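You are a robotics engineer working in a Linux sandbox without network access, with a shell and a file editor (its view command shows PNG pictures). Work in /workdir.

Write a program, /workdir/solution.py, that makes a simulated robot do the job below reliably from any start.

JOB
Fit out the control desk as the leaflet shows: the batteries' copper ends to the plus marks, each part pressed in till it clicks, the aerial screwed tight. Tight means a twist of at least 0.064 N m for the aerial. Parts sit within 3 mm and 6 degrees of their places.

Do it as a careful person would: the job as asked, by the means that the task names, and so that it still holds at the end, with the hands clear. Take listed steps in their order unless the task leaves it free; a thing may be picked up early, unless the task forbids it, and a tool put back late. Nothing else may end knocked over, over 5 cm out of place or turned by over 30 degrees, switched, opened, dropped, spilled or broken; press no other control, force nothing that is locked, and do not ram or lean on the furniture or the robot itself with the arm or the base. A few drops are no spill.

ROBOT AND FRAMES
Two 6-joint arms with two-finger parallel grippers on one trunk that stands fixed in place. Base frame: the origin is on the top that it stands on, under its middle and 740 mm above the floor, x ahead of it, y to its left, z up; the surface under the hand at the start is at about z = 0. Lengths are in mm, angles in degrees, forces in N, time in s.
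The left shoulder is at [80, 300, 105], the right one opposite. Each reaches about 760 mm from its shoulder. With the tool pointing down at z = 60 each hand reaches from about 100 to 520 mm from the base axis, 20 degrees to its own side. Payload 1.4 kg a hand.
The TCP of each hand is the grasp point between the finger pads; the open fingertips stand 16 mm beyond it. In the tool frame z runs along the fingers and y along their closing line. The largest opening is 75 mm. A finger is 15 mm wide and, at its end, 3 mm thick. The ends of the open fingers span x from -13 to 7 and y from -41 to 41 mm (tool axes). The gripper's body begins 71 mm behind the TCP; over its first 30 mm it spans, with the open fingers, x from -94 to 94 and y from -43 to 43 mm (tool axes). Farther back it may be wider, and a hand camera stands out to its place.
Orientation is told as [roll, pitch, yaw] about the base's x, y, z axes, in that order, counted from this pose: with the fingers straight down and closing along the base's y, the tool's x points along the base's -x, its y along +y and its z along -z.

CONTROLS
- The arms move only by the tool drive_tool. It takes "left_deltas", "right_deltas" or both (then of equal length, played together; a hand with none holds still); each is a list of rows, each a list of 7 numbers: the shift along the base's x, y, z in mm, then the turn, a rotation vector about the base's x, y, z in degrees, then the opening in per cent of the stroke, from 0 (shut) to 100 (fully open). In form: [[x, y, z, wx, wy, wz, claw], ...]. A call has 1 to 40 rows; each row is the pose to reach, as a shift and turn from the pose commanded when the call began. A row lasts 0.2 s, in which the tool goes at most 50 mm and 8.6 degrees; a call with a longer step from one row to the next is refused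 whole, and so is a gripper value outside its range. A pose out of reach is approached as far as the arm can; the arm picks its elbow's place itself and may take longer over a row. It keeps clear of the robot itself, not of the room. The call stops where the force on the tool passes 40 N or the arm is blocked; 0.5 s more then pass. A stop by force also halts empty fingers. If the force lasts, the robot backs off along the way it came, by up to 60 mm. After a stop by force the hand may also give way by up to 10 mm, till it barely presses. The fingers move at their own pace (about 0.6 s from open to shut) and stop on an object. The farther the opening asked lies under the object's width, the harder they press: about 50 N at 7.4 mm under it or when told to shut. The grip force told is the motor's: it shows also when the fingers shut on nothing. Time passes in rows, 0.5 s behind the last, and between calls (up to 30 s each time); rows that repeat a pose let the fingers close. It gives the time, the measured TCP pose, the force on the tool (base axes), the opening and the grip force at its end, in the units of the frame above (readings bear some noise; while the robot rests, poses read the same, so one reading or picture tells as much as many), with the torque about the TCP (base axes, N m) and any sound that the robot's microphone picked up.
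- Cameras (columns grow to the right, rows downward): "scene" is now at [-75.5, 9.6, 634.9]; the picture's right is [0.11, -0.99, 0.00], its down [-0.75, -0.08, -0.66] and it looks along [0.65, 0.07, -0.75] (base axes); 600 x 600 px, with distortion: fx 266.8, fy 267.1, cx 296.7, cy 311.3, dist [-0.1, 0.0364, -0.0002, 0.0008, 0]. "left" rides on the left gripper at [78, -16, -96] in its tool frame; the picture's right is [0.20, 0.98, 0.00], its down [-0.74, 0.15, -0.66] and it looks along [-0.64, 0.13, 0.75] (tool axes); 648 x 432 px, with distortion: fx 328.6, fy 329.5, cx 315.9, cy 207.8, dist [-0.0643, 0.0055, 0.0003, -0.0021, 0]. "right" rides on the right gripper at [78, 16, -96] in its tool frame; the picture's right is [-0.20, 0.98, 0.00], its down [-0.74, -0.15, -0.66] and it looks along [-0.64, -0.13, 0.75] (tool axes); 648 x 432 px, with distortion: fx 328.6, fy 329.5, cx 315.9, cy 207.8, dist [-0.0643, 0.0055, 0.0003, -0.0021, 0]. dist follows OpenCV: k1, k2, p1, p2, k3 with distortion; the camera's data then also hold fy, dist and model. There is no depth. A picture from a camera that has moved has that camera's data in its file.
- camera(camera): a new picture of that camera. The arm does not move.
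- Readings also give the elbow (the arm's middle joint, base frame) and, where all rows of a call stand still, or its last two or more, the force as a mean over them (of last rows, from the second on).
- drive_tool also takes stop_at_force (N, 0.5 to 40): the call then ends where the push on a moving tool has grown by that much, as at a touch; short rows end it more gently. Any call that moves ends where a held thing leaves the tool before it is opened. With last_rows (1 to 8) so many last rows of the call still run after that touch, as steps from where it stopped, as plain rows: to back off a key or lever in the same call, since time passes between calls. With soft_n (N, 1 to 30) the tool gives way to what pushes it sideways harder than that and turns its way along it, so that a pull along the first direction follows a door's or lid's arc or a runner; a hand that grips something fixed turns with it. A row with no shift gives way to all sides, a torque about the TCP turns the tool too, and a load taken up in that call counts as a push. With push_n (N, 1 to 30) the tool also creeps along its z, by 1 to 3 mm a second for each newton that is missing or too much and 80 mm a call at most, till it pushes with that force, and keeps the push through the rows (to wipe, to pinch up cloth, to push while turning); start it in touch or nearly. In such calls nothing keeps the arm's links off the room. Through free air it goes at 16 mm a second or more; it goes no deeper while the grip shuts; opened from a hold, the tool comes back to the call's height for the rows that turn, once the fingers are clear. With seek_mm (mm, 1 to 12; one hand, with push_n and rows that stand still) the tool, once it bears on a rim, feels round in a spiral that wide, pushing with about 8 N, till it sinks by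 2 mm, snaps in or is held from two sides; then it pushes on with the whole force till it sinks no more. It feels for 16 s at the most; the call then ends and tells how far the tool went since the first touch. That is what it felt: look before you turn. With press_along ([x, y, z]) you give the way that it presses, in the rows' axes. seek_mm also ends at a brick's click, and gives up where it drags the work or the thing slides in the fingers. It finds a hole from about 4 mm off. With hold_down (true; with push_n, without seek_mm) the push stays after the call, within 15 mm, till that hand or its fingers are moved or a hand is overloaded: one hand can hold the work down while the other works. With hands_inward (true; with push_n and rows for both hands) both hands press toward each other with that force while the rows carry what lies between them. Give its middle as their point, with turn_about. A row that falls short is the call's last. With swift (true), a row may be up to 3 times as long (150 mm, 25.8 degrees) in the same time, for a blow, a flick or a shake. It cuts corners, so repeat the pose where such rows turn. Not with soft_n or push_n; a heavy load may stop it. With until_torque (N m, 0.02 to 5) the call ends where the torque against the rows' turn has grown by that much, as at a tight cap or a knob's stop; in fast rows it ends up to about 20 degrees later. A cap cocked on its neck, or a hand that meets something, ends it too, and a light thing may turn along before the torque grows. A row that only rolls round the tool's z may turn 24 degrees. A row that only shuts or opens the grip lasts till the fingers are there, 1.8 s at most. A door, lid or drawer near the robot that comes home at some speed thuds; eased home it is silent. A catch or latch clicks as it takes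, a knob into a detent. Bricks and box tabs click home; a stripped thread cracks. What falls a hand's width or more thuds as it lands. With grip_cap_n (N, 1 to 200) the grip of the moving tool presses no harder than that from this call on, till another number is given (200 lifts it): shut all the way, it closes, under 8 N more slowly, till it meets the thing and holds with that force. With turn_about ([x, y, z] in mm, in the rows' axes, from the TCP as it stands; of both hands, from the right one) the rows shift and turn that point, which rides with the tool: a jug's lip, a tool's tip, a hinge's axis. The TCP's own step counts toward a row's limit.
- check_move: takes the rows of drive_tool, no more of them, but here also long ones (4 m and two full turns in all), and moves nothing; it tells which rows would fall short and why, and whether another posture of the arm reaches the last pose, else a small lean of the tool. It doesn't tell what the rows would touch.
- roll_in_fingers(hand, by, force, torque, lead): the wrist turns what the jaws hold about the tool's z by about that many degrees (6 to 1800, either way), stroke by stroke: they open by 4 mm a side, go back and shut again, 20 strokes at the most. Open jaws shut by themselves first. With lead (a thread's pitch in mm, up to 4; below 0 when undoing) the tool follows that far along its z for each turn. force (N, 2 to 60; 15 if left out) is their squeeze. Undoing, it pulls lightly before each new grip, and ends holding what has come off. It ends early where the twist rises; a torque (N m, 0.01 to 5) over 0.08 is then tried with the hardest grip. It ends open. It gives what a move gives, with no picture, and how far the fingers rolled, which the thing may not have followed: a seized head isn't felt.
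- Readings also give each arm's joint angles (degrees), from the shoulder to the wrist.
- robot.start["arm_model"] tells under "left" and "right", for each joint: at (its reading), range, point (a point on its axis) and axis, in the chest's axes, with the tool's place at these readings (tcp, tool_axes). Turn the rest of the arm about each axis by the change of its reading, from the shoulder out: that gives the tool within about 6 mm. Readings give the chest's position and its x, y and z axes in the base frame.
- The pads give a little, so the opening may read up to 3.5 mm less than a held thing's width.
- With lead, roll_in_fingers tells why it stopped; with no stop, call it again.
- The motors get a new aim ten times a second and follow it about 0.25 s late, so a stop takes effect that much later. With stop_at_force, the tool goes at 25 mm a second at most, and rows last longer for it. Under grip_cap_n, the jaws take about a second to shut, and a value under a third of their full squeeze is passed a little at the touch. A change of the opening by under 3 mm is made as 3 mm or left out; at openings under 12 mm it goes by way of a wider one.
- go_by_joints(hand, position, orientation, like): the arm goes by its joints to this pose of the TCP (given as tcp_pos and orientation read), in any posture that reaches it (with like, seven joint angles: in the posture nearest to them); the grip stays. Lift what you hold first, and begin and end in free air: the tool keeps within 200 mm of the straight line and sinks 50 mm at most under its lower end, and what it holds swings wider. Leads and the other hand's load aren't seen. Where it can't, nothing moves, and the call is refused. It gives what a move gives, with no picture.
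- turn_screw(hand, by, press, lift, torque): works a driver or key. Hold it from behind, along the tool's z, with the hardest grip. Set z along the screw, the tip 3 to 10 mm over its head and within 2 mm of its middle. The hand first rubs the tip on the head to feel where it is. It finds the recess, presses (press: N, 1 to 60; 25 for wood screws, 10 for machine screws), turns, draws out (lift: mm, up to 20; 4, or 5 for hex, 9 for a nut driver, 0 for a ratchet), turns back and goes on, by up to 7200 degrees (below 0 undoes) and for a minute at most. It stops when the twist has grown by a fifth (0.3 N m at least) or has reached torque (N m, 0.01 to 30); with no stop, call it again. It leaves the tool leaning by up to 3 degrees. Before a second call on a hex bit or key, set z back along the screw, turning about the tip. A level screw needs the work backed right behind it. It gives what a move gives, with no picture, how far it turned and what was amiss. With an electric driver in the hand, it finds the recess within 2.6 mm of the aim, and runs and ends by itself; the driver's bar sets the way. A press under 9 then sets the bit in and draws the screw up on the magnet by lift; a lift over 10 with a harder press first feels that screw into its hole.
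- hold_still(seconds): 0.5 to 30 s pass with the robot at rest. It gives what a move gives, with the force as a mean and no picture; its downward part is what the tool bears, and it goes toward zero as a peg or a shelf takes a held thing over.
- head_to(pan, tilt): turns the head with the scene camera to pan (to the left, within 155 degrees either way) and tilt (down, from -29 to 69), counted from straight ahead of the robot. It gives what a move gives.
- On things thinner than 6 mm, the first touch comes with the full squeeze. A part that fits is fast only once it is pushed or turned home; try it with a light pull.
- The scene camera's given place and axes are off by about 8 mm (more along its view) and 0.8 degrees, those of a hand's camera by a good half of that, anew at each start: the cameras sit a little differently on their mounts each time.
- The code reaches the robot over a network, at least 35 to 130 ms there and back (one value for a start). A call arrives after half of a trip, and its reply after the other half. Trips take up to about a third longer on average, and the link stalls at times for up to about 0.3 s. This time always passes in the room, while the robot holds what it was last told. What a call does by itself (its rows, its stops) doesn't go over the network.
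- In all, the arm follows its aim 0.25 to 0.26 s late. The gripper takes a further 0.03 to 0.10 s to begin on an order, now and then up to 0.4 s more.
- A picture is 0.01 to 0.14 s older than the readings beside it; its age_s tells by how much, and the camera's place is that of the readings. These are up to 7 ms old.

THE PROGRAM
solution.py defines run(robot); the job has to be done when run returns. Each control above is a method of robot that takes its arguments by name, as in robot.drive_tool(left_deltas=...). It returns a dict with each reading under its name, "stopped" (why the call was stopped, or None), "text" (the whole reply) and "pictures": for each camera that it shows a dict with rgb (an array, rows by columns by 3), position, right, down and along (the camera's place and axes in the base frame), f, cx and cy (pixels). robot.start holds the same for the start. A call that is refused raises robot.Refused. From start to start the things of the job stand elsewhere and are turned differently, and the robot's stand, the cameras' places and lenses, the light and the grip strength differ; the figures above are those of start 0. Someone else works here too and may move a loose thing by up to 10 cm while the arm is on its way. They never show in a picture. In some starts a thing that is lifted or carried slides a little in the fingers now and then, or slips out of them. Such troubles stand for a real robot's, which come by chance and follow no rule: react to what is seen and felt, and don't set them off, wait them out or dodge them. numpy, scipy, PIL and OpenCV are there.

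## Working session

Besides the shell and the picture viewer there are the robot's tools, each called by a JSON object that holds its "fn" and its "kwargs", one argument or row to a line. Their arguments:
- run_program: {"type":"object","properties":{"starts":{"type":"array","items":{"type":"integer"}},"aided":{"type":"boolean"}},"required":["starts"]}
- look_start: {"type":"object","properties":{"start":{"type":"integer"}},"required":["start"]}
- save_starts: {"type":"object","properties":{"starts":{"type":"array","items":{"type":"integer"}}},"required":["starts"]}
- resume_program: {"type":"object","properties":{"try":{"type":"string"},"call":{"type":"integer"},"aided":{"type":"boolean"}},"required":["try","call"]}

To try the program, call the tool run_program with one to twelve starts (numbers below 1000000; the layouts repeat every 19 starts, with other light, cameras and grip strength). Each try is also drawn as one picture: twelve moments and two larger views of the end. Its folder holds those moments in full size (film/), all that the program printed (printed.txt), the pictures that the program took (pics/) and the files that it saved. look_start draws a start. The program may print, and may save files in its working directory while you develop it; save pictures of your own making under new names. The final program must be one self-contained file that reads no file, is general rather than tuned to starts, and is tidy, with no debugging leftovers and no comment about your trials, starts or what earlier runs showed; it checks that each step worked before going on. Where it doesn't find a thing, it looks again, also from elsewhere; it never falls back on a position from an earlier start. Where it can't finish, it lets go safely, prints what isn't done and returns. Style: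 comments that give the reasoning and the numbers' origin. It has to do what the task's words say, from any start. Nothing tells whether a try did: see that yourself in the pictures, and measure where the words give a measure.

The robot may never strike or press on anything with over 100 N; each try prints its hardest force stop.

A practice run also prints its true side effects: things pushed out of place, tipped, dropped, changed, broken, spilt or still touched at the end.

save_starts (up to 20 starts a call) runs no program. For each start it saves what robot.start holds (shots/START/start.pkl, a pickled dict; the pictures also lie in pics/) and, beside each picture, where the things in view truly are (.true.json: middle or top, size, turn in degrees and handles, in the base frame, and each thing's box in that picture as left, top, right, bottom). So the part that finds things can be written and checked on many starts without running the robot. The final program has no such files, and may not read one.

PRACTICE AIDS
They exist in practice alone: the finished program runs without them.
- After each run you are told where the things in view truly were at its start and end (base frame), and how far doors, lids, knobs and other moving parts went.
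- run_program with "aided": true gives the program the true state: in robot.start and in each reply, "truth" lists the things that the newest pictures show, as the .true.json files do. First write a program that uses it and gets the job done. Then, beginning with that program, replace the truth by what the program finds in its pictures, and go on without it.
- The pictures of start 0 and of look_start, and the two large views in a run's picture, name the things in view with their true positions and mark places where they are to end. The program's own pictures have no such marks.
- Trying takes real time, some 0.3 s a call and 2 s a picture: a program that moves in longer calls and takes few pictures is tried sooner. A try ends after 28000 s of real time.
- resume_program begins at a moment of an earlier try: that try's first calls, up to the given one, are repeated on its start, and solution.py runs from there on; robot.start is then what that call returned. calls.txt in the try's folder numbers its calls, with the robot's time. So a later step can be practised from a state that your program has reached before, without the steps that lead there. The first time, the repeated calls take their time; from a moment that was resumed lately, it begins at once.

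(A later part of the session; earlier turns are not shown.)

```bash
cd /workdir && for f in src/46*.py src/47*.py src/48*.py src/50*.py; do echo "#### $f"; cat $f; done
```

```text
#### src/46_room.py


# ---------------------------------------------------------------------------
# What stands round the desk: the board with its holders, and the leaflet.
# Both frames have x away from the robot.
# ---------------------------------------------------------------------------

BOARD_HALF = (150.0, 310.0)
LEVEL = [8, 8, 2, 0.3, 0.3, 2]  # how far a fit may move a big thing that stands level
PLUG_STAND = (-108.0, -250.0)
BOARD_SLAB = box(np.eye(4), (-150, 150), (-310, 310), (-BOARD_TOP, 0))
STAND_BLOCK = box(shift(*PLUG_STAND), (-14, 14), (-16, 16), (0, 14))
STAND_BODY = [block((-122, -94), (-266, -234), (0, 13.5), "any")]
BATTERY_PEGS = [box(shift(row + side, y), (-2, 2), (-2, 2), (0, 2.5))
                for row in (-111, -65, -19, 27) for side in (-8.3, 8.3) for y in (186, 224)]
ZONE_MARGIN = (150.0, 130.0)  # parts may have rolled or been moved this far off the board
BESIDE_BOARD = [box(np.eye(4), (-400, 400), y, (0, 100)) for y in ((-700, -430), (430, 700))]  # other people's things
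UNSEEN = box(np.eye(4), (100, 600), (-600, 600), (0, 102))  # the standing aerial is the tallest part
LEAFLET_LEAN = rot_y(30)
LEAFLET_SHEET = box(LEAFLET_LEAN, (0, 60), (-210, 210), (0, 305))
LEAFLET_BODY = [Solid(apply(LEAFLET_LEAN, list(itertools.product((1, 20), (-210, 210), (0, 305)))), "pale", 50)]


class Outline:
    """A model whose edges are the same from everywhere."""

    def __init__(self, *edges):
        self.outline = Edges.joined(edges)

    def edges(self, eye):
        return self.outline


MAT_OUTLINE = Outline(Edges.rectangle((0, 0, 0), np.array(BOARD_HALF) - 3, "mat", 8.0, 6.0))
_corners = apply(LEAFLET_LEAN, [(0, -210, 150), (0, -210, 1), (0, 210, 1), (0, 210, 150)])
LEAFLET_OUTLINE = Outline(*[Edges.line(a, b, outward, "pale", 6.0, 4.0) for a, b, outward in zip(
    _corners, _corners[1:], ((0, -1, 0), (0, 0, -1), (0, 1, 0)))])


def board_from_above(view):
    def template(local):
        beyond = (abs(local) - BOARD_HALF).max(1)
        return np.where(beyond < 0, 1.0, -2.0 * (beyond < 30))

    pose, score = match_plan(view, view.like("mat"), shift(z=BOARD_TOP), ((-80, 680), (-560, 560)), template, np.arange(-24, 25, 3.0))
    return fit(MAT_OUTLINE, pose, [view], LEVEL, (6, 4, 3, 2)), score


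def leaflet_from_above(view, board):
    """The leaflet stands behind the board: pale inside its foot and lower sides, not pale outside."""
    edges = LEAFLET_OUTLINE.outline[LEAFLET_OUTLINE.outline.points[:, 2] < 70][::2]
    x, y, yaw = grid(np.arange(0, 140, 5.0), np.arange(-280, 281, 8.0), np.arange(-16, 17, 4.0))
    poses = board @ shift(BOARD_HALF[0] + x, y, -BOARD_TOP) @ rot_z(yaw)
    pale = cv2.GaussianBlur(view.like("pale"), (0, 0), 1.0)
    inside, outside = (view.lookup(pale, view.project(apply(poses, edges.points + k * edges.outward))) for k in (-6, 8))
    return fit(LEAFLET_OUTLINE, poses[np.argmax((inside - outside).sum(1))], [view], LEVEL, (4, 3, 2))
#### src/47_parts.py


# ---------------------------------------------------------------------------
# The parts. Each has its own frame, with z up as it sits on the desk. Outlines were
# fitted to hand-camera pictures from several sides; they are true to about 0.2 mm.
# ---------------------------------------------------------------------------

STILL = np.eye(4)
PAD_X = -1.0  # the middle of the pads near the tips


def grasp(point, yaw, tilt, reach):
    """The tool's pose on a part, closing on point; the tips end reach beyond it."""
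    return shift(*point) @ rot_z(yaw) @ rot_y(tilt) @ TOOL_DOWN @ shift(-PAD_X, 0, reach - TIP)


def grasps(points, yaws, tilts, reaches, width):
    return [(grasp(*choice), width) for choice in itertools.product(points, yaws, tilts, reaches)]


def spread_out(points, spacing):
    """Some of the points, such that none of the others is farther than spacing from one."""
    chosen, distance = [], norm(points - points.mean(0)) + spacing
    while distance.max() > spacing:
        chosen.append(points[distance.argmax()])
        distance = np.minimum(distance, norm(points - chosen[-1])) if len(chosen) > 1 else norm(points - chosen[0])
    return np.array(chosen)


class Kind:
    """What is known of one kind of part.

    solids: the first has the colour that is looked for first. bulk: its boxes, for keeping clear.
    rests: the ways it can lie on level ground, the usual ones first.
    twins: turns that leave it the same for gripping and fitting.
    holds: (tool pose, width) of its grasps.
    lip: the height of a foot that isn't part of its outline.
    """

    def __init__(self, name, solids, bulk, rests, twins, holds, creases=False, lip=0.0):
        self.name, self.bulk, self.twins, self.lip = name, bulk, np.array(twins), lip
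        self.shape, self.colour = Shape(solids, creases), solids[0].colour
        self.mark = np.concatenate([solid.corners for solid in solids if solid.colour == self.colour])
        self.middle = (self.shape.corners.min(0) + self.shape.corners.max(0)) / 2
        self.rests = [rest @ shift(*-self.middle) for rest in rests]
        self.rests = [shift(z=lip - apply(rest, self.shape.corners)[:, 2].min()) @ rest for rest in self.rests]
        self.holds, self.widths = (np.array(column) for column in zip(*holds))
        self.rims = np.concatenate([solid.samples[::2, 0] for solid in solids])
        self.skin = spread_out(np.concatenate([solid.samples[:, 0] for solid in solids]), 7.0)
        self.spheres = np.c_[self.skin, np.ones(len(self.skin))]
        self.fill = [(solid.colour, spread_out(0.7 * solid.samples[:, 0] + 0.3 * solid.corners.mean(0), 5.0))
                     for solid in solids]


def lying(solid):
    return Solid(apply(rot_y(90), solid.corners), solid.colour)


ALL_ROUND = rot_z(np.arange(0, 360, 15))
SQUARE = (0, 90, 180, 270)


def either_way(*angles):
    return sorted({sign * angle for angle in angles for sign in (1, -1)}, key=abs)


BATTERY = Kind(
    "battery",
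    [lying(lathed([(7.9, 6.8), (23.2, 6.8), (23.7, 6.3)], "copper")), lying(lathed([(-25, 6.3), (-24.5, 6.8), (7.9, 6.8)], "dark"))],
    [drum(rot_y(90), 7, (-25, 25))], [STILL], rot_x([0, 8, -8, 16, -16]),
    grasps([(0, 0, 0)], (0, 180), either_way(0, 12, 24), (4.0,), 14.0)
    + grasps([(0, 0, 0)], (90, 270), either_way(0, 20, 40), (3.0,), 50.0))  # by its ends, out of tight places
COVER = Kind(
    "battery cover",
    [block((-62, 62), (-42, 42), (6.2, 9), "slate"), block((-21.7, 21.7), (-6.5, 6.5), (9, 21.8), "slate")],
    [box(STILL, (-62, 62), (-42, 42), (0, 9)), box(STILL, (-22, 22), (-6.5, 6.5), (9, 22))], [STILL], rot_z([0, 180]),
    grasps([(0, 0, 17)], (0, 180), either_way(0, 12, 24), (4.5,), 13.0), creases=True, lip=6.2)
RADIO = Kind(
    "radio module",
    [chamfered((-21.6, 21.6), (-10.6, 10.6), (0, 34), 2.2, 0.7, "blue"), chamfered((-15, -9), (5, 15.1), (0, 33.7), 2.0, 0, "blue")],
    [box(STILL, (-21.6, 21.6), (-10.6, 10.6), (0, 34)), box(STILL, (-15, -9), (10, 15.1), (0, 34))],
    [STILL, rot_x(90), rot_y(-8.4) @ rot_x(-90), rot_y(90), rot_y(-90), rot_x(180)], [STILL],
    grasps([(0, 0, 26)], (90, 270), either_way(0, 18, 35, 45, 55), (6.0,), 43.2)
    + grasps([(0, 0, 17)], (90, 270), either_way(70, 90, 110), (5.0,), 43.2)
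    + grasps([(6, 0, 26)], (0,), either_way(0, 15), (8.0,), 21.2) + grasps([(11, 0, 26)], (180,), either_way(0, 15), (8.0,), 21.2),
    creases=True)
KNOB = Kind(
    "trim knob",
    [lathed([(3, 11.8), (16.6, 11.8), (19, 10.7)], "green"), lathed([(0, 13.1), (2.4, 13.1), (4, 11.8)], "green")],
    [drum(STILL, 12, (0, 19))], [STILL, rot_x(95), rot_x(180)], ALL_ROUND,
    grasps([(0, 0, 12)], (0,), either_way(0, 15, 30, 45, 55, 90), (6.0,), 23.6))
PLUG = Kind(
    "arming plug",
    [lathed([(17, 7.1), (30, 7.1)], "red"), lathed([(28.5, 7.1), (30.2, 8.8), (34.1, 8.8), (36, 6.7)], "red"),
     lathed([(13, 8.6), (16, 8.6), (17.5, 7.1)], "red"), lathed([(0, 3), (1, 3.9), (13, 3.9)], "gold")],
    [drum(STILL, 8.8, (13, 36)), drum(STILL, 4, (0, 13))], [STILL, rot_x(90.5), rot_x(180)], ALL_ROUND,
    grasps([(0, 0, 32)], (0,), either_way(0, 15, 30), (8.0,), 17.6)
    + grasps([(0, 0, 32)], (0,), either_way(45, 55, 70, 90, 110), (4.5,), 17.6))
JOYSTICK = Kind(
    "joystick module",
    [lathed([(44.2, 4), (46.2, 7.9), (53.5, 7.9), (56, 5.4)], "orange"), chamfered((-15.6, 15.6), (-15.6, 15.6), (0, 24.5), 1.5, 0, "dark"),
     lathed([(24.5, 11), (28.5, 8.3), (31, 3.5)], "dark")],
    [box(STILL, (-15.6, 15.6), (-15.6, 15.6), (0, 24.5)), drum(STILL, 8, (24.5, 56))], [STILL, rot_x(90)], rot_z(SQUARE),
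    grasps([(0, 0, 21)], (0,), either_way(0, 15), (4.5,), 31.2)
    + grasps([(0, 0, 17)], (0,), either_way(30, 40, 50, 60, 75, 90, 110), (7.0,), 31.2))
AERIAL = Kind(
    "aerial",
    [lathed([(0, 8.8), (12, 8.8)], "gold"), lathed([(12, 6.8), (28.6, 6.8), (34, 4.9)], "dark"),
     lathed([(28.6, 5), (88.5, 3.7), (91.5, 2)], "dark")],
    [drum(STILL, 9, (0, 29)), drum(STILL, 5, (29, 92))], [STILL, rot_x(86)], ALL_ROUND,
    grasps([(0, 0, 46)], (0,), (0,), (12.0,), 9.8) + grasps([(0, 0, 24)], (0,), either_way(40, 50, 70, 90), (4.0,), 13.6))
KINDS = (BATTERY, COVER, RADIO, KNOB, PLUG, JOYSTICK, AERIAL)  # in the leaflet's order


class Seat:
    """A part's place on the desk. depth: how far above it the part meets its socket."""

    def __init__(self, kind, place, height, depth):
        self.kind, self.local, self.depth = kind, shift(*place, height), depth
        self.filled = False


def all_seats():
    return ([Seat(BATTERY, place, -13, 10) for place in CRADLES]
            + [Seat(COVER, BAY, -6.2, 6.2), Seat(RADIO, RADIO_POCKET, -14, 14), Seat(KNOB, TRIM_SHAFT, 2.5, 11.5),
               Seat(PLUG, KEY_HOLE, -13, 13)]
            + [Seat(JOYSTICK, place, -14, 14) for place in STICK_POCKETS] + [Seat(AERIAL, AERIAL_STUD, 3, 8)])
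#### src/48_finding.py


# ---------------------------------------------------------------------------
# Finding a loose part: blobs of its colour, then guesses at how it lies, then edge fits
# ---------------------------------------------------------------------------


class Ground:
    """What parts lie on: the table, and terraces on it given as (pose of the top, half sizes)."""

    def __init__(self, *terraces):
        self.terraces = terraces
        self.levels = [0.0] + [pose[2, 3] for pose, _ in terraces]

    def height(self, points):
        flat = points.reshape(-1, 3)
        height = np.zeros(len(flat))
        for pose, half in self.terraces:
            height[(abs(apply(inverse(pose), flat)[:, :2]) < half).all(1)] = pose[2, 3]
        return height.reshape(points.shape[:-1])

    def lift(self, kind, poses):
        """How far a part at each of the poses has to go up (or down) to just touch what is under it."""
        points = apply(poses, kind.rims)
        height = self.height(points)
        under = height < apply(poses, [kind.middle])[..., 2] + 5  # anything higher is a wall beside it
        return (np.where(under, height, 0.0) + kind.lip - points[..., 2]).max(-1)


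def come_to_rest(kind, pose, ground):
    """Lowers a part that lies level onto the ground, or tips it over an edge."""
    middle = apply(pose, [kind.middle])[0]
    tips = [STILL]
    if np.ptp(ground.height(apply(pose, kind.rims))) > 0:
        tips += [rot_z(way) @ rot_y(angle) @ rot_z(-way) for angle in range(2, 22, 2)
                 for way in heading(pose[:2, 0]) + np.array((0, 180) if kind is BATTERY else SQUARE)]
    poses = shift(*middle) @ np.array(tips) @ shift(*-middle) @ pose
    lift = ground.lift(kind, poses)
    return shift(z=lift.min()) @ poses[lift.argmin()]


def colour_match(view, kind, poses):
    """For each pose, how well the picture has the part's colours where they would be."""
    matches = []
    for colour in dict(kind.fill):
        pixels = view.project(apply(poses, np.concatenate([points for own, points in kind.fill if own == colour])))
        shown = view.shows(pixels)
        matches.append(((view.lookup(view.like(colour), pixels) * shown).sum(-1) + 0.5) / (shown.sum(-1) + 1))
    return np.mean(matches, 0)


# The word on the radio's top, a millimetre to each character.
RADIO_LABEL = ("#####....#....####...#...###..",
               "##.##...###...##.##..#..##.##.",
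               "#...##..###...#...#######...##",
               "#####..#####..#...#######...##",
               "#####..#####..#...####.##...##",
               "#..##..##..#####.##..#..##.##.",
               "#...#..#...#..####...#...###..")


def label_match(view, pose):
    """The correlation of the picture with the word on the radio's top; 0 if that face doesn't show."""
    ink = np.array([[letter == "#" for letter in row] for row in RADIO_LABEL], float)
    y, x = grid(np.arange(3, -4, -1), np.arange(-14.5, 15))
    points = np.c_[x, y, np.full(len(x), 34)]
    shown = view.sees(apply(pose, points))
    if unit(view.eye - apply(pose, points).mean(0)) @ pose[:3, 2] < 0.2 or shown.mean() < 0.5:
        return 0.0
    slips = shift(*grid(*[np.arange(-2, 2.1, 0.5)] * 2))  # the pose may be that far off
    rgb = view.lookup(view.rgb, view.project(apply(pose @ slips, points[shown])))
    return np.corrcoef(ink.ravel()[shown], rgb[..., 0] / (rgb[..., 2] + 0.02))[0, 1:].max()


def right_way_round(view, pose):
    """The radio's outline is nearly the same four ways round; the word on its top tells them apart."""
    fits = [fit_loose(view, RADIO, pose @ shift(z=17) @ turn @ shift(z=-17), 4.0)
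            for turn in (STILL, rot_x(180), rot_y(180), rot_z(180))]
    matches = [label_match(view, each.pose) for each in fits]
    if max(matches) > 0.5:
        return [fits[np.argmax(matches)]]
    for each in fits:  # a bare end face is the underside; with neither end in view it stays in doubt
        facing = unit(view.eye - apply(each.pose, [RADIO.middle])[0]) @ each.pose[:3, 2]
        legible = norm(view.eye - pose[:3, 3]) < 260 and each.pose[2, 2] > -0.5
        each.score *= np.interp(facing * legible, [-0.45, -0.25, 0.25, 0.45], [0.85, 0.55, 0.55, 0.3])
    return fits


def judged(view, kind, found):
    """Adds a score of 0..1 to a fit: edges found and colours met, less where much of the part is hidden."""
    seen = view.sees(apply(found.pose, kind.skin)).mean()
    found.score = found.share * min(1.0, colour_match(view, kind, found.pose) / 0.75) * ramp(seen, 0.1, 0.6)
    found.view = view
    return found


def fit_loose(view, kind, pose, reach=5.0):
    """Fits a part that rests on something. reach: how many mm it may be off."""
    tipped = min(angle_between(pose[2, :3], rest[2, :3]) for rest in kind.rests) > 1.5
    lean = 4.0 if tipped else 1.0
    pixels = max(3.0, reach * view.focal[0] / norm(pose[:3, 3] - view.eye))
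    return judged(view, kind, fit(kind.shape, pose, [view], [10, 10, 2.5, lean, lean, 15], (pixels, pixels / 2 + 1, 2.5, 2)))


def blobs(view, kind):
    """The pixels of each patch of the part's colour that has about the right size."""
    mask = (view.like(kind.colour) > 0.45) & (view.blocked == 0)
    mask = cv2.morphologyEx(mask.astype(np.uint8), cv2.MORPH_CLOSE, np.ones((5, 5), np.uint8))
    for outline in cv2.findContours(mask, cv2.RETR_EXTERNAL, cv2.CHAIN_APPROX_SIMPLE)[0]:
        area, pixels = cv2.contourArea(outline), outline[:, 0].astype(float)
        if area > 6:
            spot = view.on_plane([pixels.mean(0)], 20.0)
            distance = norm(spot[0] - view.eye)
            full = np.prod(np.sort(np.ptp(kind.mark, axis=0))[1:]) * (view.focal[0] / distance) ** 2
            if 0.1 * full < area < 3.5 * full and distance < 900:
                yield pixels


COMPASS = rot_z(np.arange(0, 360, 30))[:, :2, 0]


def guesses(view, kind, blob, rest, ground, height):
    """The likeliest poses of a part that lies so on ground of this height, if the blob is its mark."""
    reach = (blob @ COMPASS.T).max(0)
    middle = 2 * reach @ COMPASS / len(COMPASS)
    ray = view.rays([middle])[0]
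    poses = rot_z(np.arange(0, 360, 10)) @ rest
    marks = apply(poses, [(kind.mark.min(0) + kind.mark.max(0)) / 2])[:, 0]
    spot = view.on_plane([middle], marks[0, 2] + height)
    if height not in ground.height(spot + np.c_[10 * COMPASS, np.zeros(len(COMPASS))]):
        return
    poses[:, :3, 3] += spot - marks
    misfit = abs((view.project(apply(poses, kind.mark)) @ COMPASS.T).max(1) - reach).mean(1) / np.ptp(blob, axis=0).mean()
    match = colour_match(view, kind, poses) - misfit
    peaks = np.flatnonzero((match >= np.roll(match, 1)) & (match >= np.roll(match, -1)) & (match > 0.35))
    for pose in poses[peaks[np.argsort(-match[peaks])][:3 if kind is RADIO else 1]]:
        rested = come_to_rest(kind, pose, ground)
        yield shift(*ray[:2] * (rested - pose)[2, 3] / ray[2]) @ rested


def find_loose(view, kind, ground, wanted):
    """Fits for the parts of this kind that lie on the ground, at places for which wanted() holds."""
    if kind is COVER:
        return find_cover(view, ground, wanted)
    found = []
    for blob in blobs(view, kind):
        if not wanted(view.on_plane([blob.mean(0)] * 3, np.array([10.0, 35.0, 60.0]))).any():
            continue
        fits = []
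        for (order, rest), height in itertools.product(enumerate(kind.rests), ground.levels):
            for pose in guesses(view, kind, blob, rest, ground, height):
                if wanted(apply(pose, [kind.middle]))[0]:
                    fits.append(fit_loose(view, kind, pose))
                    fits[-1].score *= 1.0 if order < 2 else 0.9  # the odd ways only come of a fall
        if not fits:
            continue
        best = max(fits, key=lambda f: f.score * f.count**0.3)
        if kind is RADIO:
            fits = right_way_round(view, best.pose)
        elif kind is JOYSTICK and best.pose[2, 2] > 0.9:  # its round cap says nothing of its turn
            fits += [fit_loose(view, kind, best.pose @ rot_z(turn)) for turn in (22, 45, 68)]
        found.append(max(fits, key=lambda f: f.score * f.count**0.3))
    return found


def find_cover(view, ground, wanted):
    """The cover is nearly the mat's colour, so its guesses come from its outline."""
    rim = Edges.rectangle((0, 0, 9), (62, 42), "any", 12.0)
    plate = np.c_[(*grid((-45, -15, 15, 45), (-28, 28)), np.full(8, 9))]
    x, y = grid(np.arange(40, 560, 6.0), np.arange(-520, 520, 6.0))
    spots = np.c_[x, y, np.zeros(len(x))]
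    spots[:, 2] = np.where(ground.height(spots) > BOARD_TOP, DESK_TOP, BOARD_TOP)  # it spans the bay
    spots = spots[view.sees(spots + 20 * UP) & wanted(spots) & (norm(spots - view.eye) < 520)]
    slate = cv2.blur(view.like("slate"), (9, 9))
    spots = spots[view.lookup(slate, view.project(spots + 15 * UP)) > 0.25]
    if not len(spots):
        return []
    field, starts = edge_field(view, 2.0), []
    for turn in rot_z(np.arange(0, 180, 5)):
        points = apply(turn, rim.points) + spots[:, None]
        pixels = view.project(points)
        along = unit(view.project(points + apply(turn, rim.along)) - pixels)
        scores = edge_scores(view, field, pixels, along[..., ::-1] * [1, -1])
        scores *= view.lookup(slate, view.project(apply(turn, plate) + spots[:, None])).mean(1) + 0.3
        starts.append((scores.max(), shift(*spots[scores.argmax()]) @ turn))
    starts.sort(key=lambda start: -start[0])
    fits = [fit_loose(view, COVER, rested, 7.0) for _, pose in starts[:3] for rested in (pose, come_to_rest(COVER, pose, ground))]
    return [max(fits, key=lambda f: f.score)]
#### src/50_space.py


# ---------------------------------------------------------------------------
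# Keeping clear: the arm is a set of spheres (x, y, z, radius), all else is boxes and drums
# ---------------------------------------------------------------------------

FAR = 40.0  # clearances are only told apart up to here

# One finger, with y counted from its pad: points on its skin near the tip, spheres farther up.
FINGER_SPHERES = np.array(
    [(x, y, z, 0.0) for z, back, thick in ((16, -4.2, 2.7), (7, -12, 4.3), (-2, -19.5, 5.9), (-12, -28, 7.6))
     for x in (FRONT, (FRONT + back) / 2, back) for y in (0, thick)]
    + [(x, r, z, r + 2) for z, back, r in ((-24, -40, 6.5), (-37, -52, 9.0), (-52, -66, 12.0))
       for x in np.linspace(FRONT - r, back + r, 3)])
BODY_SPHERES = np.array(
    [(x, y, -72, 18.0) for x in (-66, -36, -7) for y in (-52, -26, 0, 26, 52)]
    + [(-44, 0, z, 40.0) for z in (-105, -140, -170)] + [(25, 0, -110, 24.0)])


def carried(pose, spheres):
    centres = apply(pose, spheres[:, :3])
    return np.concatenate([centres, np.broadcast_to(spheres[:, 3:], centres.shape[:-1] + (1,))], -1)


def hand_spheres(hand, width):
    fingers = [(FINGER_SPHERES + [0, width / 2, 0, 0]) * [1, side, 1, 1] for side in (-1, 1)]
    return np.concatenate([*fingers, BODY_SPHERES, [(86, -17 * SIDE[hand], -105, 34.0)]])


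def link_spheres(hand, q):
    """Spheres along the forearm and the wrist."""
    _, elbow, pitch, _, _ = link_frames(hand, q)
    forearm = np.array([(x, 0, FOREARM[1], 38.0) for x in np.linspace(60, FOREARM[0], 5)])
    return np.concatenate([carried(elbow, forearm), carried(pitch, np.array([(40, 0, 0, 42.0), (WRIST, 0, 30, 42.0)]))], -2)


def clearance(spheres, boxes, far=FAR):
    """The least distance from a set of spheres, or from each set of a stack, to any of the boxes; far at the most."""
    flat = spheres.reshape(-1, 4)
    room, low, bottom = np.full(len(flat), float(far)), np.arange(len(flat)), flat[:, 2] - flat[:, 3]
    extents = [abs(pose[:3, :3]) @ half[[0, -2, -1]] + far for pose, half in boxes]
    for (pose, half), extent in sorted(zip(boxes, extents), key=lambda each: -each[0][0][2, 3] - each[1][2]):
        middle = pose[:3, 3]
        low = low[bottom[low] < middle[2] + extent[2]]  # the boxes come tallest first
        near = low[abs(flat[low, 1] - middle[1]) - flat[low, 3] < extent[1]]
        near = near[abs(flat[near, 0] - middle[0]) - flat[near, 3] < extent[0]]
        local = (flat[near, :3] - middle) @ pose[:3, :3]
        beyond = (abs(local) if len(half) == 3 else np.c_[norm(local[:, :2]), abs(local[:, 2])]) - half
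        distance = norm(np.maximum(beyond, 0)) + np.minimum(beyond.max(1), 0) - flat[near, 3]
        room[near] = np.minimum(room[near], distance)
    return room.reshape(spheres.shape[:-1]).min(-1)


def arm_boxes(hand, q):
    """Boxes round an arm that stands still."""
    shoulder, elbow, pitch, yaw, tool = link_frames(hand, q)
    return [box(shoulder, (-45, 45), (-50, 50), (0, UPPER_ARM + 45)), box(elbow, (0, 280), (-45, 45), (-20, 100)),
            box(pitch, (0, 115), (-45, 45), (-45, 70)), box(tool, (-90, 115), (-70, 70), (-170, TIP))]


def own_clearance(hand, q):
    """How far the hand is from where the robot would refuse to bring it nearer to its own
    upper arm or base. The sizes are fitted to the answers of check_move, good to about 10 mm."""
    shoulder, *_, tool = link_frames(hand, q)
    balls = carried(inverse(shoulder) @ tool, np.array([(-27, 0, -76, 93.0), (72, -17 * SIDE[hand], -123, 60), (0, 0, 0, 50)]))
    upper_arm = balls[..., :3] - np.clip(balls[..., :3], (11, 0, 9), (11, 0, UPPER_ARM))
    from_base = apply(shoulder, balls[..., :3]) - BASE[hand]
    base = from_base - np.clip(from_base, (0, 0, 0), (0, 0, 78))
    return (np.minimum(norm(upper_arm), norm(base) - 20) - balls[..., 3]).min(-1)


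TABLE = box(np.eye(4), (-300, 900), (-900, 900), (-100, 0))
CAMERA_POLE = drum(np.eye(4), 45, (0, 700))
BASE_PLATES = [box(shift(*foot), (-37, 37), (-100, 100), (0, 10)) for foot in BASE.values()]
ARM_FEET = [([lathed([(0, 40), (130, 40)], "dark", sides=8)], shift(*foot)) for foot in BASE.values()]
```

```bash
cd /workdir && for f in src/55*.py src/60*.py; do echo "#### $f"; cat $f; done
```

```text
#### src/55_arm.py


# ---------------------------------------------------------------------------
# Moving one arm. Poses handed to an Arm are true ones; it turns them into readings.
# ---------------------------------------------------------------------------

ROW_MM, ROW_DEGREES = 42.0, 8.0  # a little under what one row may do
JOINT_STIFFNESS = np.array([80.0, 140.0, 70.0, 10.0, 10.0, 10.0])  # N m / rad, from pressing on a firm top


def poses_between(start, end, mm, degrees):
    """Evenly spaced poses on the straight way to end, the last being end."""
    step = gap(start, end)
    count = int(max(1, np.ceil(norm(step[:3]) / mm), np.ceil(norm(step[3:]) / degrees)))
    return [nudged(start, step * (k + 1) / count) for k in range(count)]


def joints_between(hand, start, end):
    """Joint angles on the straight way through joint space, one row apart."""
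    probe = forward(hand, np.linspace(start, end, 9))
    turns = np.degrees(Rotation.from_matrix(probe[1:, :3, :3] @ np.swapaxes(probe[:-1, :3, :3], 1, 2)).magnitude())
    rows = 8 * max(norm(np.diff(probe[:, :3, 3], axis=0)).max() / ROW_MM, turns.max() / ROW_DEGREES)
    return np.linspace(start, end, int(np.ceil(max(rows, abs(end - start).max() / 12, 1))) + 1)[1:]


class Setback(Exception):
    """A step didn't work out; the job goes on from whatever is seen next."""


class Stopped(Setback):
    """A call ended before its last row."""


class OutOfReach(Setback):
    pass


class Arm:
    def __init__(self, robot, hand, calibration):
        self.robot, self.hand, self.calibration = robot, hand, calibration
        self.mount, self.balance = nominal_mount(hand), np.ones(3)
        self.opening = OPEN  # as asked for
        self.load = None  # the Thing in the fingers
        self.in_hand = STILL  # its pose in the tool's frame
        self.sounds = []
        self.note(robot.start)
        self.aim = self.read  # the commanded pose, which the rows count from

    def listen(self, reply):
        self.sounds += [line for line in reply.get("text", "").splitlines() if line.startswith("heard")]
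        return reply

    def heard(self, *words):
        return any(word in sound for sound in self.sounds for word in words)

    def note(self, reply):
        self.read = shift(*reply[self.hand + "_tcp_pos"])
        turn = Rotation.from_euler("xyz", reply[self.hand + "_orientation"], degrees=True)
        self.read[:3, :3] = turn.as_matrix() @ TOOL_DOWN[:3, :3]
        self.q = solve(self.hand, self.read)
        self.width = reply[self.hand + "_gripper_width"]
        self.force = np.array(reply[self.hand + "_wrist_force"])

    @property
    def tool(self):
        return self.calibration.tool(self.hand, self.q)

    def reading_for(self, tool):
        reading = forward(self.hand, self.calibration.joints(self.hand, tool))
        if not np.isfinite(reading).all():
            raise OutOfReach("a pose is out of reach")
        return reading

    def spheres(self, opening=0.0):
        """The hand and what it holds, in the tool's frame."""
        own = hand_spheres(self.hand, max(self.width, opening))
        return own if self.load is None else np.r_[own, carried(self.in_hand, self.load.kind.spheres)]

    def rows(self, aims):
        return [[*map(float, gap(self.aim, aim)), 100 * self.opening / OPEN] for aim in aims]

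    def play(self, aims, opening=None, **options):
        """Drives through the aims, one a row. The fingers go to a new opening half way."""
        kept = len(aims) // 2
        while len(aims):
            rows = self.rows(aims[:40])
            if opening is not None and kept < len(rows):
                self.opening = float(np.clip(opening, 0, OPEN))
                rows[max(kept, 0):] = self.rows(aims[max(kept, 0):40])
            # A rotation vector wraps round at half a turn, so a call ends before that.
            count = next((k for k, row in enumerate(rows) if norm(row[3:6]) > 170), len(rows))
            reply = self.listen(self.robot.drive_tool(**{self.hand + "_deltas": rows[:count]}, **options))
            self.note(reply)
            self.aim, aims, kept = aims[count - 1], aims[count:], kept - count
            if reply["stopped"]:
                self.aim = self.read
                raise Stopped(reply["stopped"])
            if "out of reach" in reply["text"]:
                self.aim = self.read
                raise OutOfReach("the arm fell short of a pose")

    def along(self, route):
        """The aims along a route of read joint angles."""
        route = [solve(self.hand, self.aim), *route]
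        return forward(self.hand, np.concatenate([joints_between(self.hand, a, b) for a, b in zip(route, route[1:])]))

    def follow(self, route, opening=None):
        """Drives through free air."""
        self.play(self.along(route), opening)
        mm, degrees = apart(self.aim, self.read)
        if mm > 6 or degrees > 2.5:  # more than friction explains: an earlier stop has moved the commanded pose
            self.aim = self.read

    def can_pass(self, route, tools):
        """Whether the robot itself would follow the route and then go through these poses."""
        aims = self.along(route)
        aims = [*aims[::-1][::len(aims) // 30 + 1][::-1], *self.reading_for(tools)]
        return "short" not in self.listen(self.robot.check_move(**{self.hand + "_deltas": self.rows(aims)}))["text"]

    def straight(self, tool, mm=12.0):
        self.play(poses_between(self.aim, self.reading_for(tool), mm, 5.0))

    def ease(self, tool, steps):
        """Goes to the pose in a few short calls. Friction leaves the hand a millimetre or two
        off its command, so each call also makes up for most of the last one's miss."""
        start, way = self.read, gap(self.read, self.reading_for(tool))
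        for done in range(steps):
            miss = gap(self.read, nudged(start, way * done / steps))
            self.play(poses_between(self.aim, nudged(self.aim, way / steps + 0.7 * miss), 6.0, 3.0))
        log("    ease miss", gap(self.tool, tool))  #DEV

    def pushing(self, aim, force):
        """The command that makes the soft joints push the held part straight down while the hand stays at aim."""
        q = solve(self.hand, aim)
        tools = forward(self.hand, q + np.r_[np.zeros((1, 6)), 0.1 * np.eye(6)])
        heights = apply(tools @ self.in_hand, [self.load.kind.middle])[:, 0, 2]
        levers = np.degrees(heights[0] - heights[1:]) / 0.1 / 1000  # m
        return forward(self.hand, np.clip(q + np.degrees(force * levers / JOINT_STIFFNESS), JOINT_MIN + 1, JOINT_MAX - 1))

    def grip(self, opening, **options):
        self.play([self.aim], opening, **options)

    def view(self, picture, tool=None):
        tool = self.tool if tool is None else tool
        view = View(picture, tool @ self.mount, self.balance)
        cover_hand(view, tool, self.width)
        return view

    def look(self):
        return self.view(self.listen(self.robot.camera(camera=self.hand))["pictures"][self.hand])


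class Push:
    """A downward push on the held part, from where the arm has been lined up."""

    def __init__(self, arm):
        self.arm, self.rest, self.force = arm, arm.aim, 0.0

    def to(self, force):
        arm = self.arm
        self.rest = shift(z=arm.read[2, 3] - self.rest[2, 3]) @ self.rest  # it follows the part as that sinks
        aims = [arm.aim]
        for step in np.linspace(self.force, force, max(4, int(abs(force - self.force) / 5) + 2))[1:]:
            aims += poses_between(aims[-1], arm.pushing(self.rest, step), 25.0, ROW_DEGREES)
        self.force = force
        arm.play(aims[1:] + aims[-1:])

    def release(self):
        """The links bend under a hard push, so the height at rest is only read under a light one."""
        if self.force > 8:
            self.to(2.0)
        self.to(0.0)
#### src/60_bench.py


# ---------------------------------------------------------------------------
# What is known of the bench, kept up to date from every picture
# ---------------------------------------------------------------------------

FOUND = 0.42  # least score of a fit that is believed
SURE = 0.6  # from here on it needs no second look


class Thing:
    """A loose part. Its pose rests on the ground as that is known; in its last picture,
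    which the arm's sag had placed a little wrongly, it seemed higher by rise."""

    def __init__(self, kind):
        self.kind, self.pose, self.rise = kind, STILL, 0.0
        self.score, self.view, self.range = 0.0, None, np.inf

    @property
    def place(self):
        return apply(self.pose, [self.kind.middle])[0]

    def update(self, found, ground):
        self.rise = -np.clip(ground.lift(self.kind, found.pose), -6, 6)
        self.pose, self.score, self.view = shift(z=-self.rise) @ found.pose, max(self.score, found.score), found.view
        self.range = norm(self.place - found.view.eye)


class Bench:
    def __init__(self, picture):
        view = View(picture, None, neutralising(picture["rgb"]))
        board, board_score = board_from_above(view)
        desk, desk_score = desk_from_above(view, board.pose)
        log("scene", desk, board_score, desk_score)  #DEV
        if min(board_score, desk_score) < 0.4:
            raise Setback("the board and the desk aren't in view")
        self.board, self.leaflet = level(board.pose, BOARD_TOP), level(leaflet_from_above(view, board.pose).pose, 0.0)
        self.calibration = Calibration(desk)
        self.outline, self.seats, self.things = DeskOutline(), all_seats(), []
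        self.plus = np.zeros(len(CRADLES))
        self.surveyed = False
        self.spilled = False  # a part has been lost, so the desk's top has to be searched as well
        self.failures = []  # (hand, tool pose, extra cost) of grasps and fits that went wrong

    @property
    def desk(self):
        return self.calibration.desk

    def move_all(self, change):
        """The calibration has shifted the frame in which everything was placed."""
        self.board, self.leaflet = level(change @ self.board, BOARD_TOP), level(change @ self.leaflet, 0.0)
        for thing in self.things:
            thing.pose = change @ thing.pose

    def fitted(self):
        return [(seat.kind, self.desk @ seat.local) for seat in self.seats if seat.filled]

    def parts(self, without=None):
        """(kind, pose) of the loose and the fitted parts."""
        return [(thing.kind, thing.pose) for thing in self.things if thing is not without] + self.fitted()

    def ground(self):
        bay = self.desk @ shift(*BAY, COVER_TOP if self.outline.bay_covered else BAY_FLOOR)
        return Ground((self.board, BOARD_HALF), *[(self.desk, DESK_HALF), (bay, BAY_HALF)] * self.spilled)

    def floor(self):
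        return [TABLE, *placed(self.board, [BOARD_SLAB, *BATTERY_PEGS])]

    def clutter(self, without=None):
        """All that stands on the ground, but for the desk."""
        boxes = [CAMERA_POLE, *BASE_PLATES, *placed(self.board, [STAND_BLOCK, *BESIDE_BOARD]), *placed(self.leaflet, [LEAFLET_SHEET])]
        boxes += [each for kind, pose in self.parts(without) for each in placed(pose, kind.bulk)]
        return boxes if self.surveyed else [*boxes, UNSEEN]

    def obstacles(self, without=None):
        return [TABLE, *placed(self.board, [BOARD_SLAB]), *placed(self.desk, DESK_BULK), *self.clutter(without)]

    def blockers(self):
        return [(DESK_BODY, self.desk), (STAND_BODY, self.board), (LEAFLET_BODY, self.leaflet)]

    def in_zone(self, points):
        """Which points lie where loose parts can be: on or round the board, and not in a fitted part."""
        inside = (abs(apply(inverse(self.board), points)[:, :2]) < np.add(BOARD_HALF, ZONE_MARGIN)).all(1)
        for kind, pose in self.fitted():
            inside &= norm(points - apply(pose, [kind.middle])) > 11
        return inside

    def loose(self, kind):
        return [thing for thing in self.things if thing.kind is kind]

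    def wanting(self, kind, score=0.0):
        """How many parts of this kind are neither fitted nor known this well."""
        return (sum(seat.kind is kind and not seat.filled for seat in self.seats)
                - sum(thing.score >= score for thing in self.loose(kind)))

    def doubt(self, thing):
        thing.score = min(thing.score, FOUND)

    def fill(self, seat, thing):
        seat.filled = True
        self.things.remove(thing)
        self.outline.bay_covered |= seat.kind is COVER

    def read_marks(self, view, desk):
        self.plus += plus_evidence(view, desk)
        for seat, evidence in zip(self.seats, self.plus):
            seat.local = shift(*seat.local[:3, 3]) @ rot_z(0 if evidence > 0 else 180)

    def absorb(self, view):
        """Follows the known things in a hand's picture, and looks for the missing ones."""
        self.follow_fixtures(view)
        for thing in list(self.things):
            self.follow_thing(view, thing)
        for kind in KINDS:
            if self.wanting(kind, SURE) > 0:
                for found in find_loose(view, kind, self.ground(), lambda points: self.in_zone(points) & view.sees(points)):
                    if found.score > FOUND:
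                        self.add(kind, found)

    def follow_fixtures(self, view):
        slight = [3, 3, 1, 0.1, 0.1, 0.5]
        view.blockers = self.blockers()
        board = fit(MAT_OUTLINE, self.board, [view], slight, (10, 6, 3, 2))
        view.blockers = view.blockers[:1]
        leaflet = fit(LEAFLET_OUTLINE, self.leaflet, [view], slight, (10, 6, 3, 2))
        if board.share > 0.5 and board.count > 20:
            self.board = level(board.pose, BOARD_TOP)
        if leaflet.share > 0.5 and leaflet.count > 20:
            self.leaflet = level(leaflet.pose, 0.0)
        view.blockers = self.blockers()

    def follow_thing(self, view, thing):
        kind, skin = thing.kind, apply(thing.pose, thing.kind.skin)
        distance, shown = norm(thing.place - view.eye), view.sees(skin)
        if distance > 330 or shown.mean() < 0.4:
            return
        found = fit_loose(view, kind, thing.pose, 7.0)
        if found.score > FOUND:
            if distance < max(220, thing.range):
                found.score = min(found.score, thing.score)  # following a fit doesn't settle which way round it is
                thing.update(found, self.ground())
            return
        for other, pose in self.parts(thing):
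            shown &= ~hidden_by(other.shape.solids, pose, skin, view.eye, 3.0)
        if shown.mean() > 0.6 and distance < 260:
            log("    doubt", kind.name, thing.place, found.score, colour_match(view, kind, thing.pose))  #DEV
            self.doubt(thing)
            if colour_match(view, kind, thing.pose) < 0.2:
                self.things.remove(thing)

    def add(self, kind, found):
        place = apply(found.pose, [kind.middle])[0]
        # Two parts can't be in one place; a lying joystick looks a little like a battery.
        rivals = [thing for thing in self.things if norm(thing.place - place) < (22 if thing.kind is kind else 16)]
        if any(thing.score >= found.score for thing in rivals) or not self.in_zone(place[None])[0]:
            return
        log("    found", kind.name, place, "up", found.pose[2, :3], round(found.score, 2), [t.kind.name for t in rivals])  #DEV
        new = next((thing for thing in rivals if thing.kind is kind), Thing(kind))
        new.update(found, self.ground())
        self.things = [thing for thing in self.things if thing not in rivals] + [new]
        if self.wanting(kind) < 0:  # there are no spare parts, so the weakest is a false or a stale one
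            self.things.remove(min(self.loose(kind), key=lambda thing: thing.score))
```

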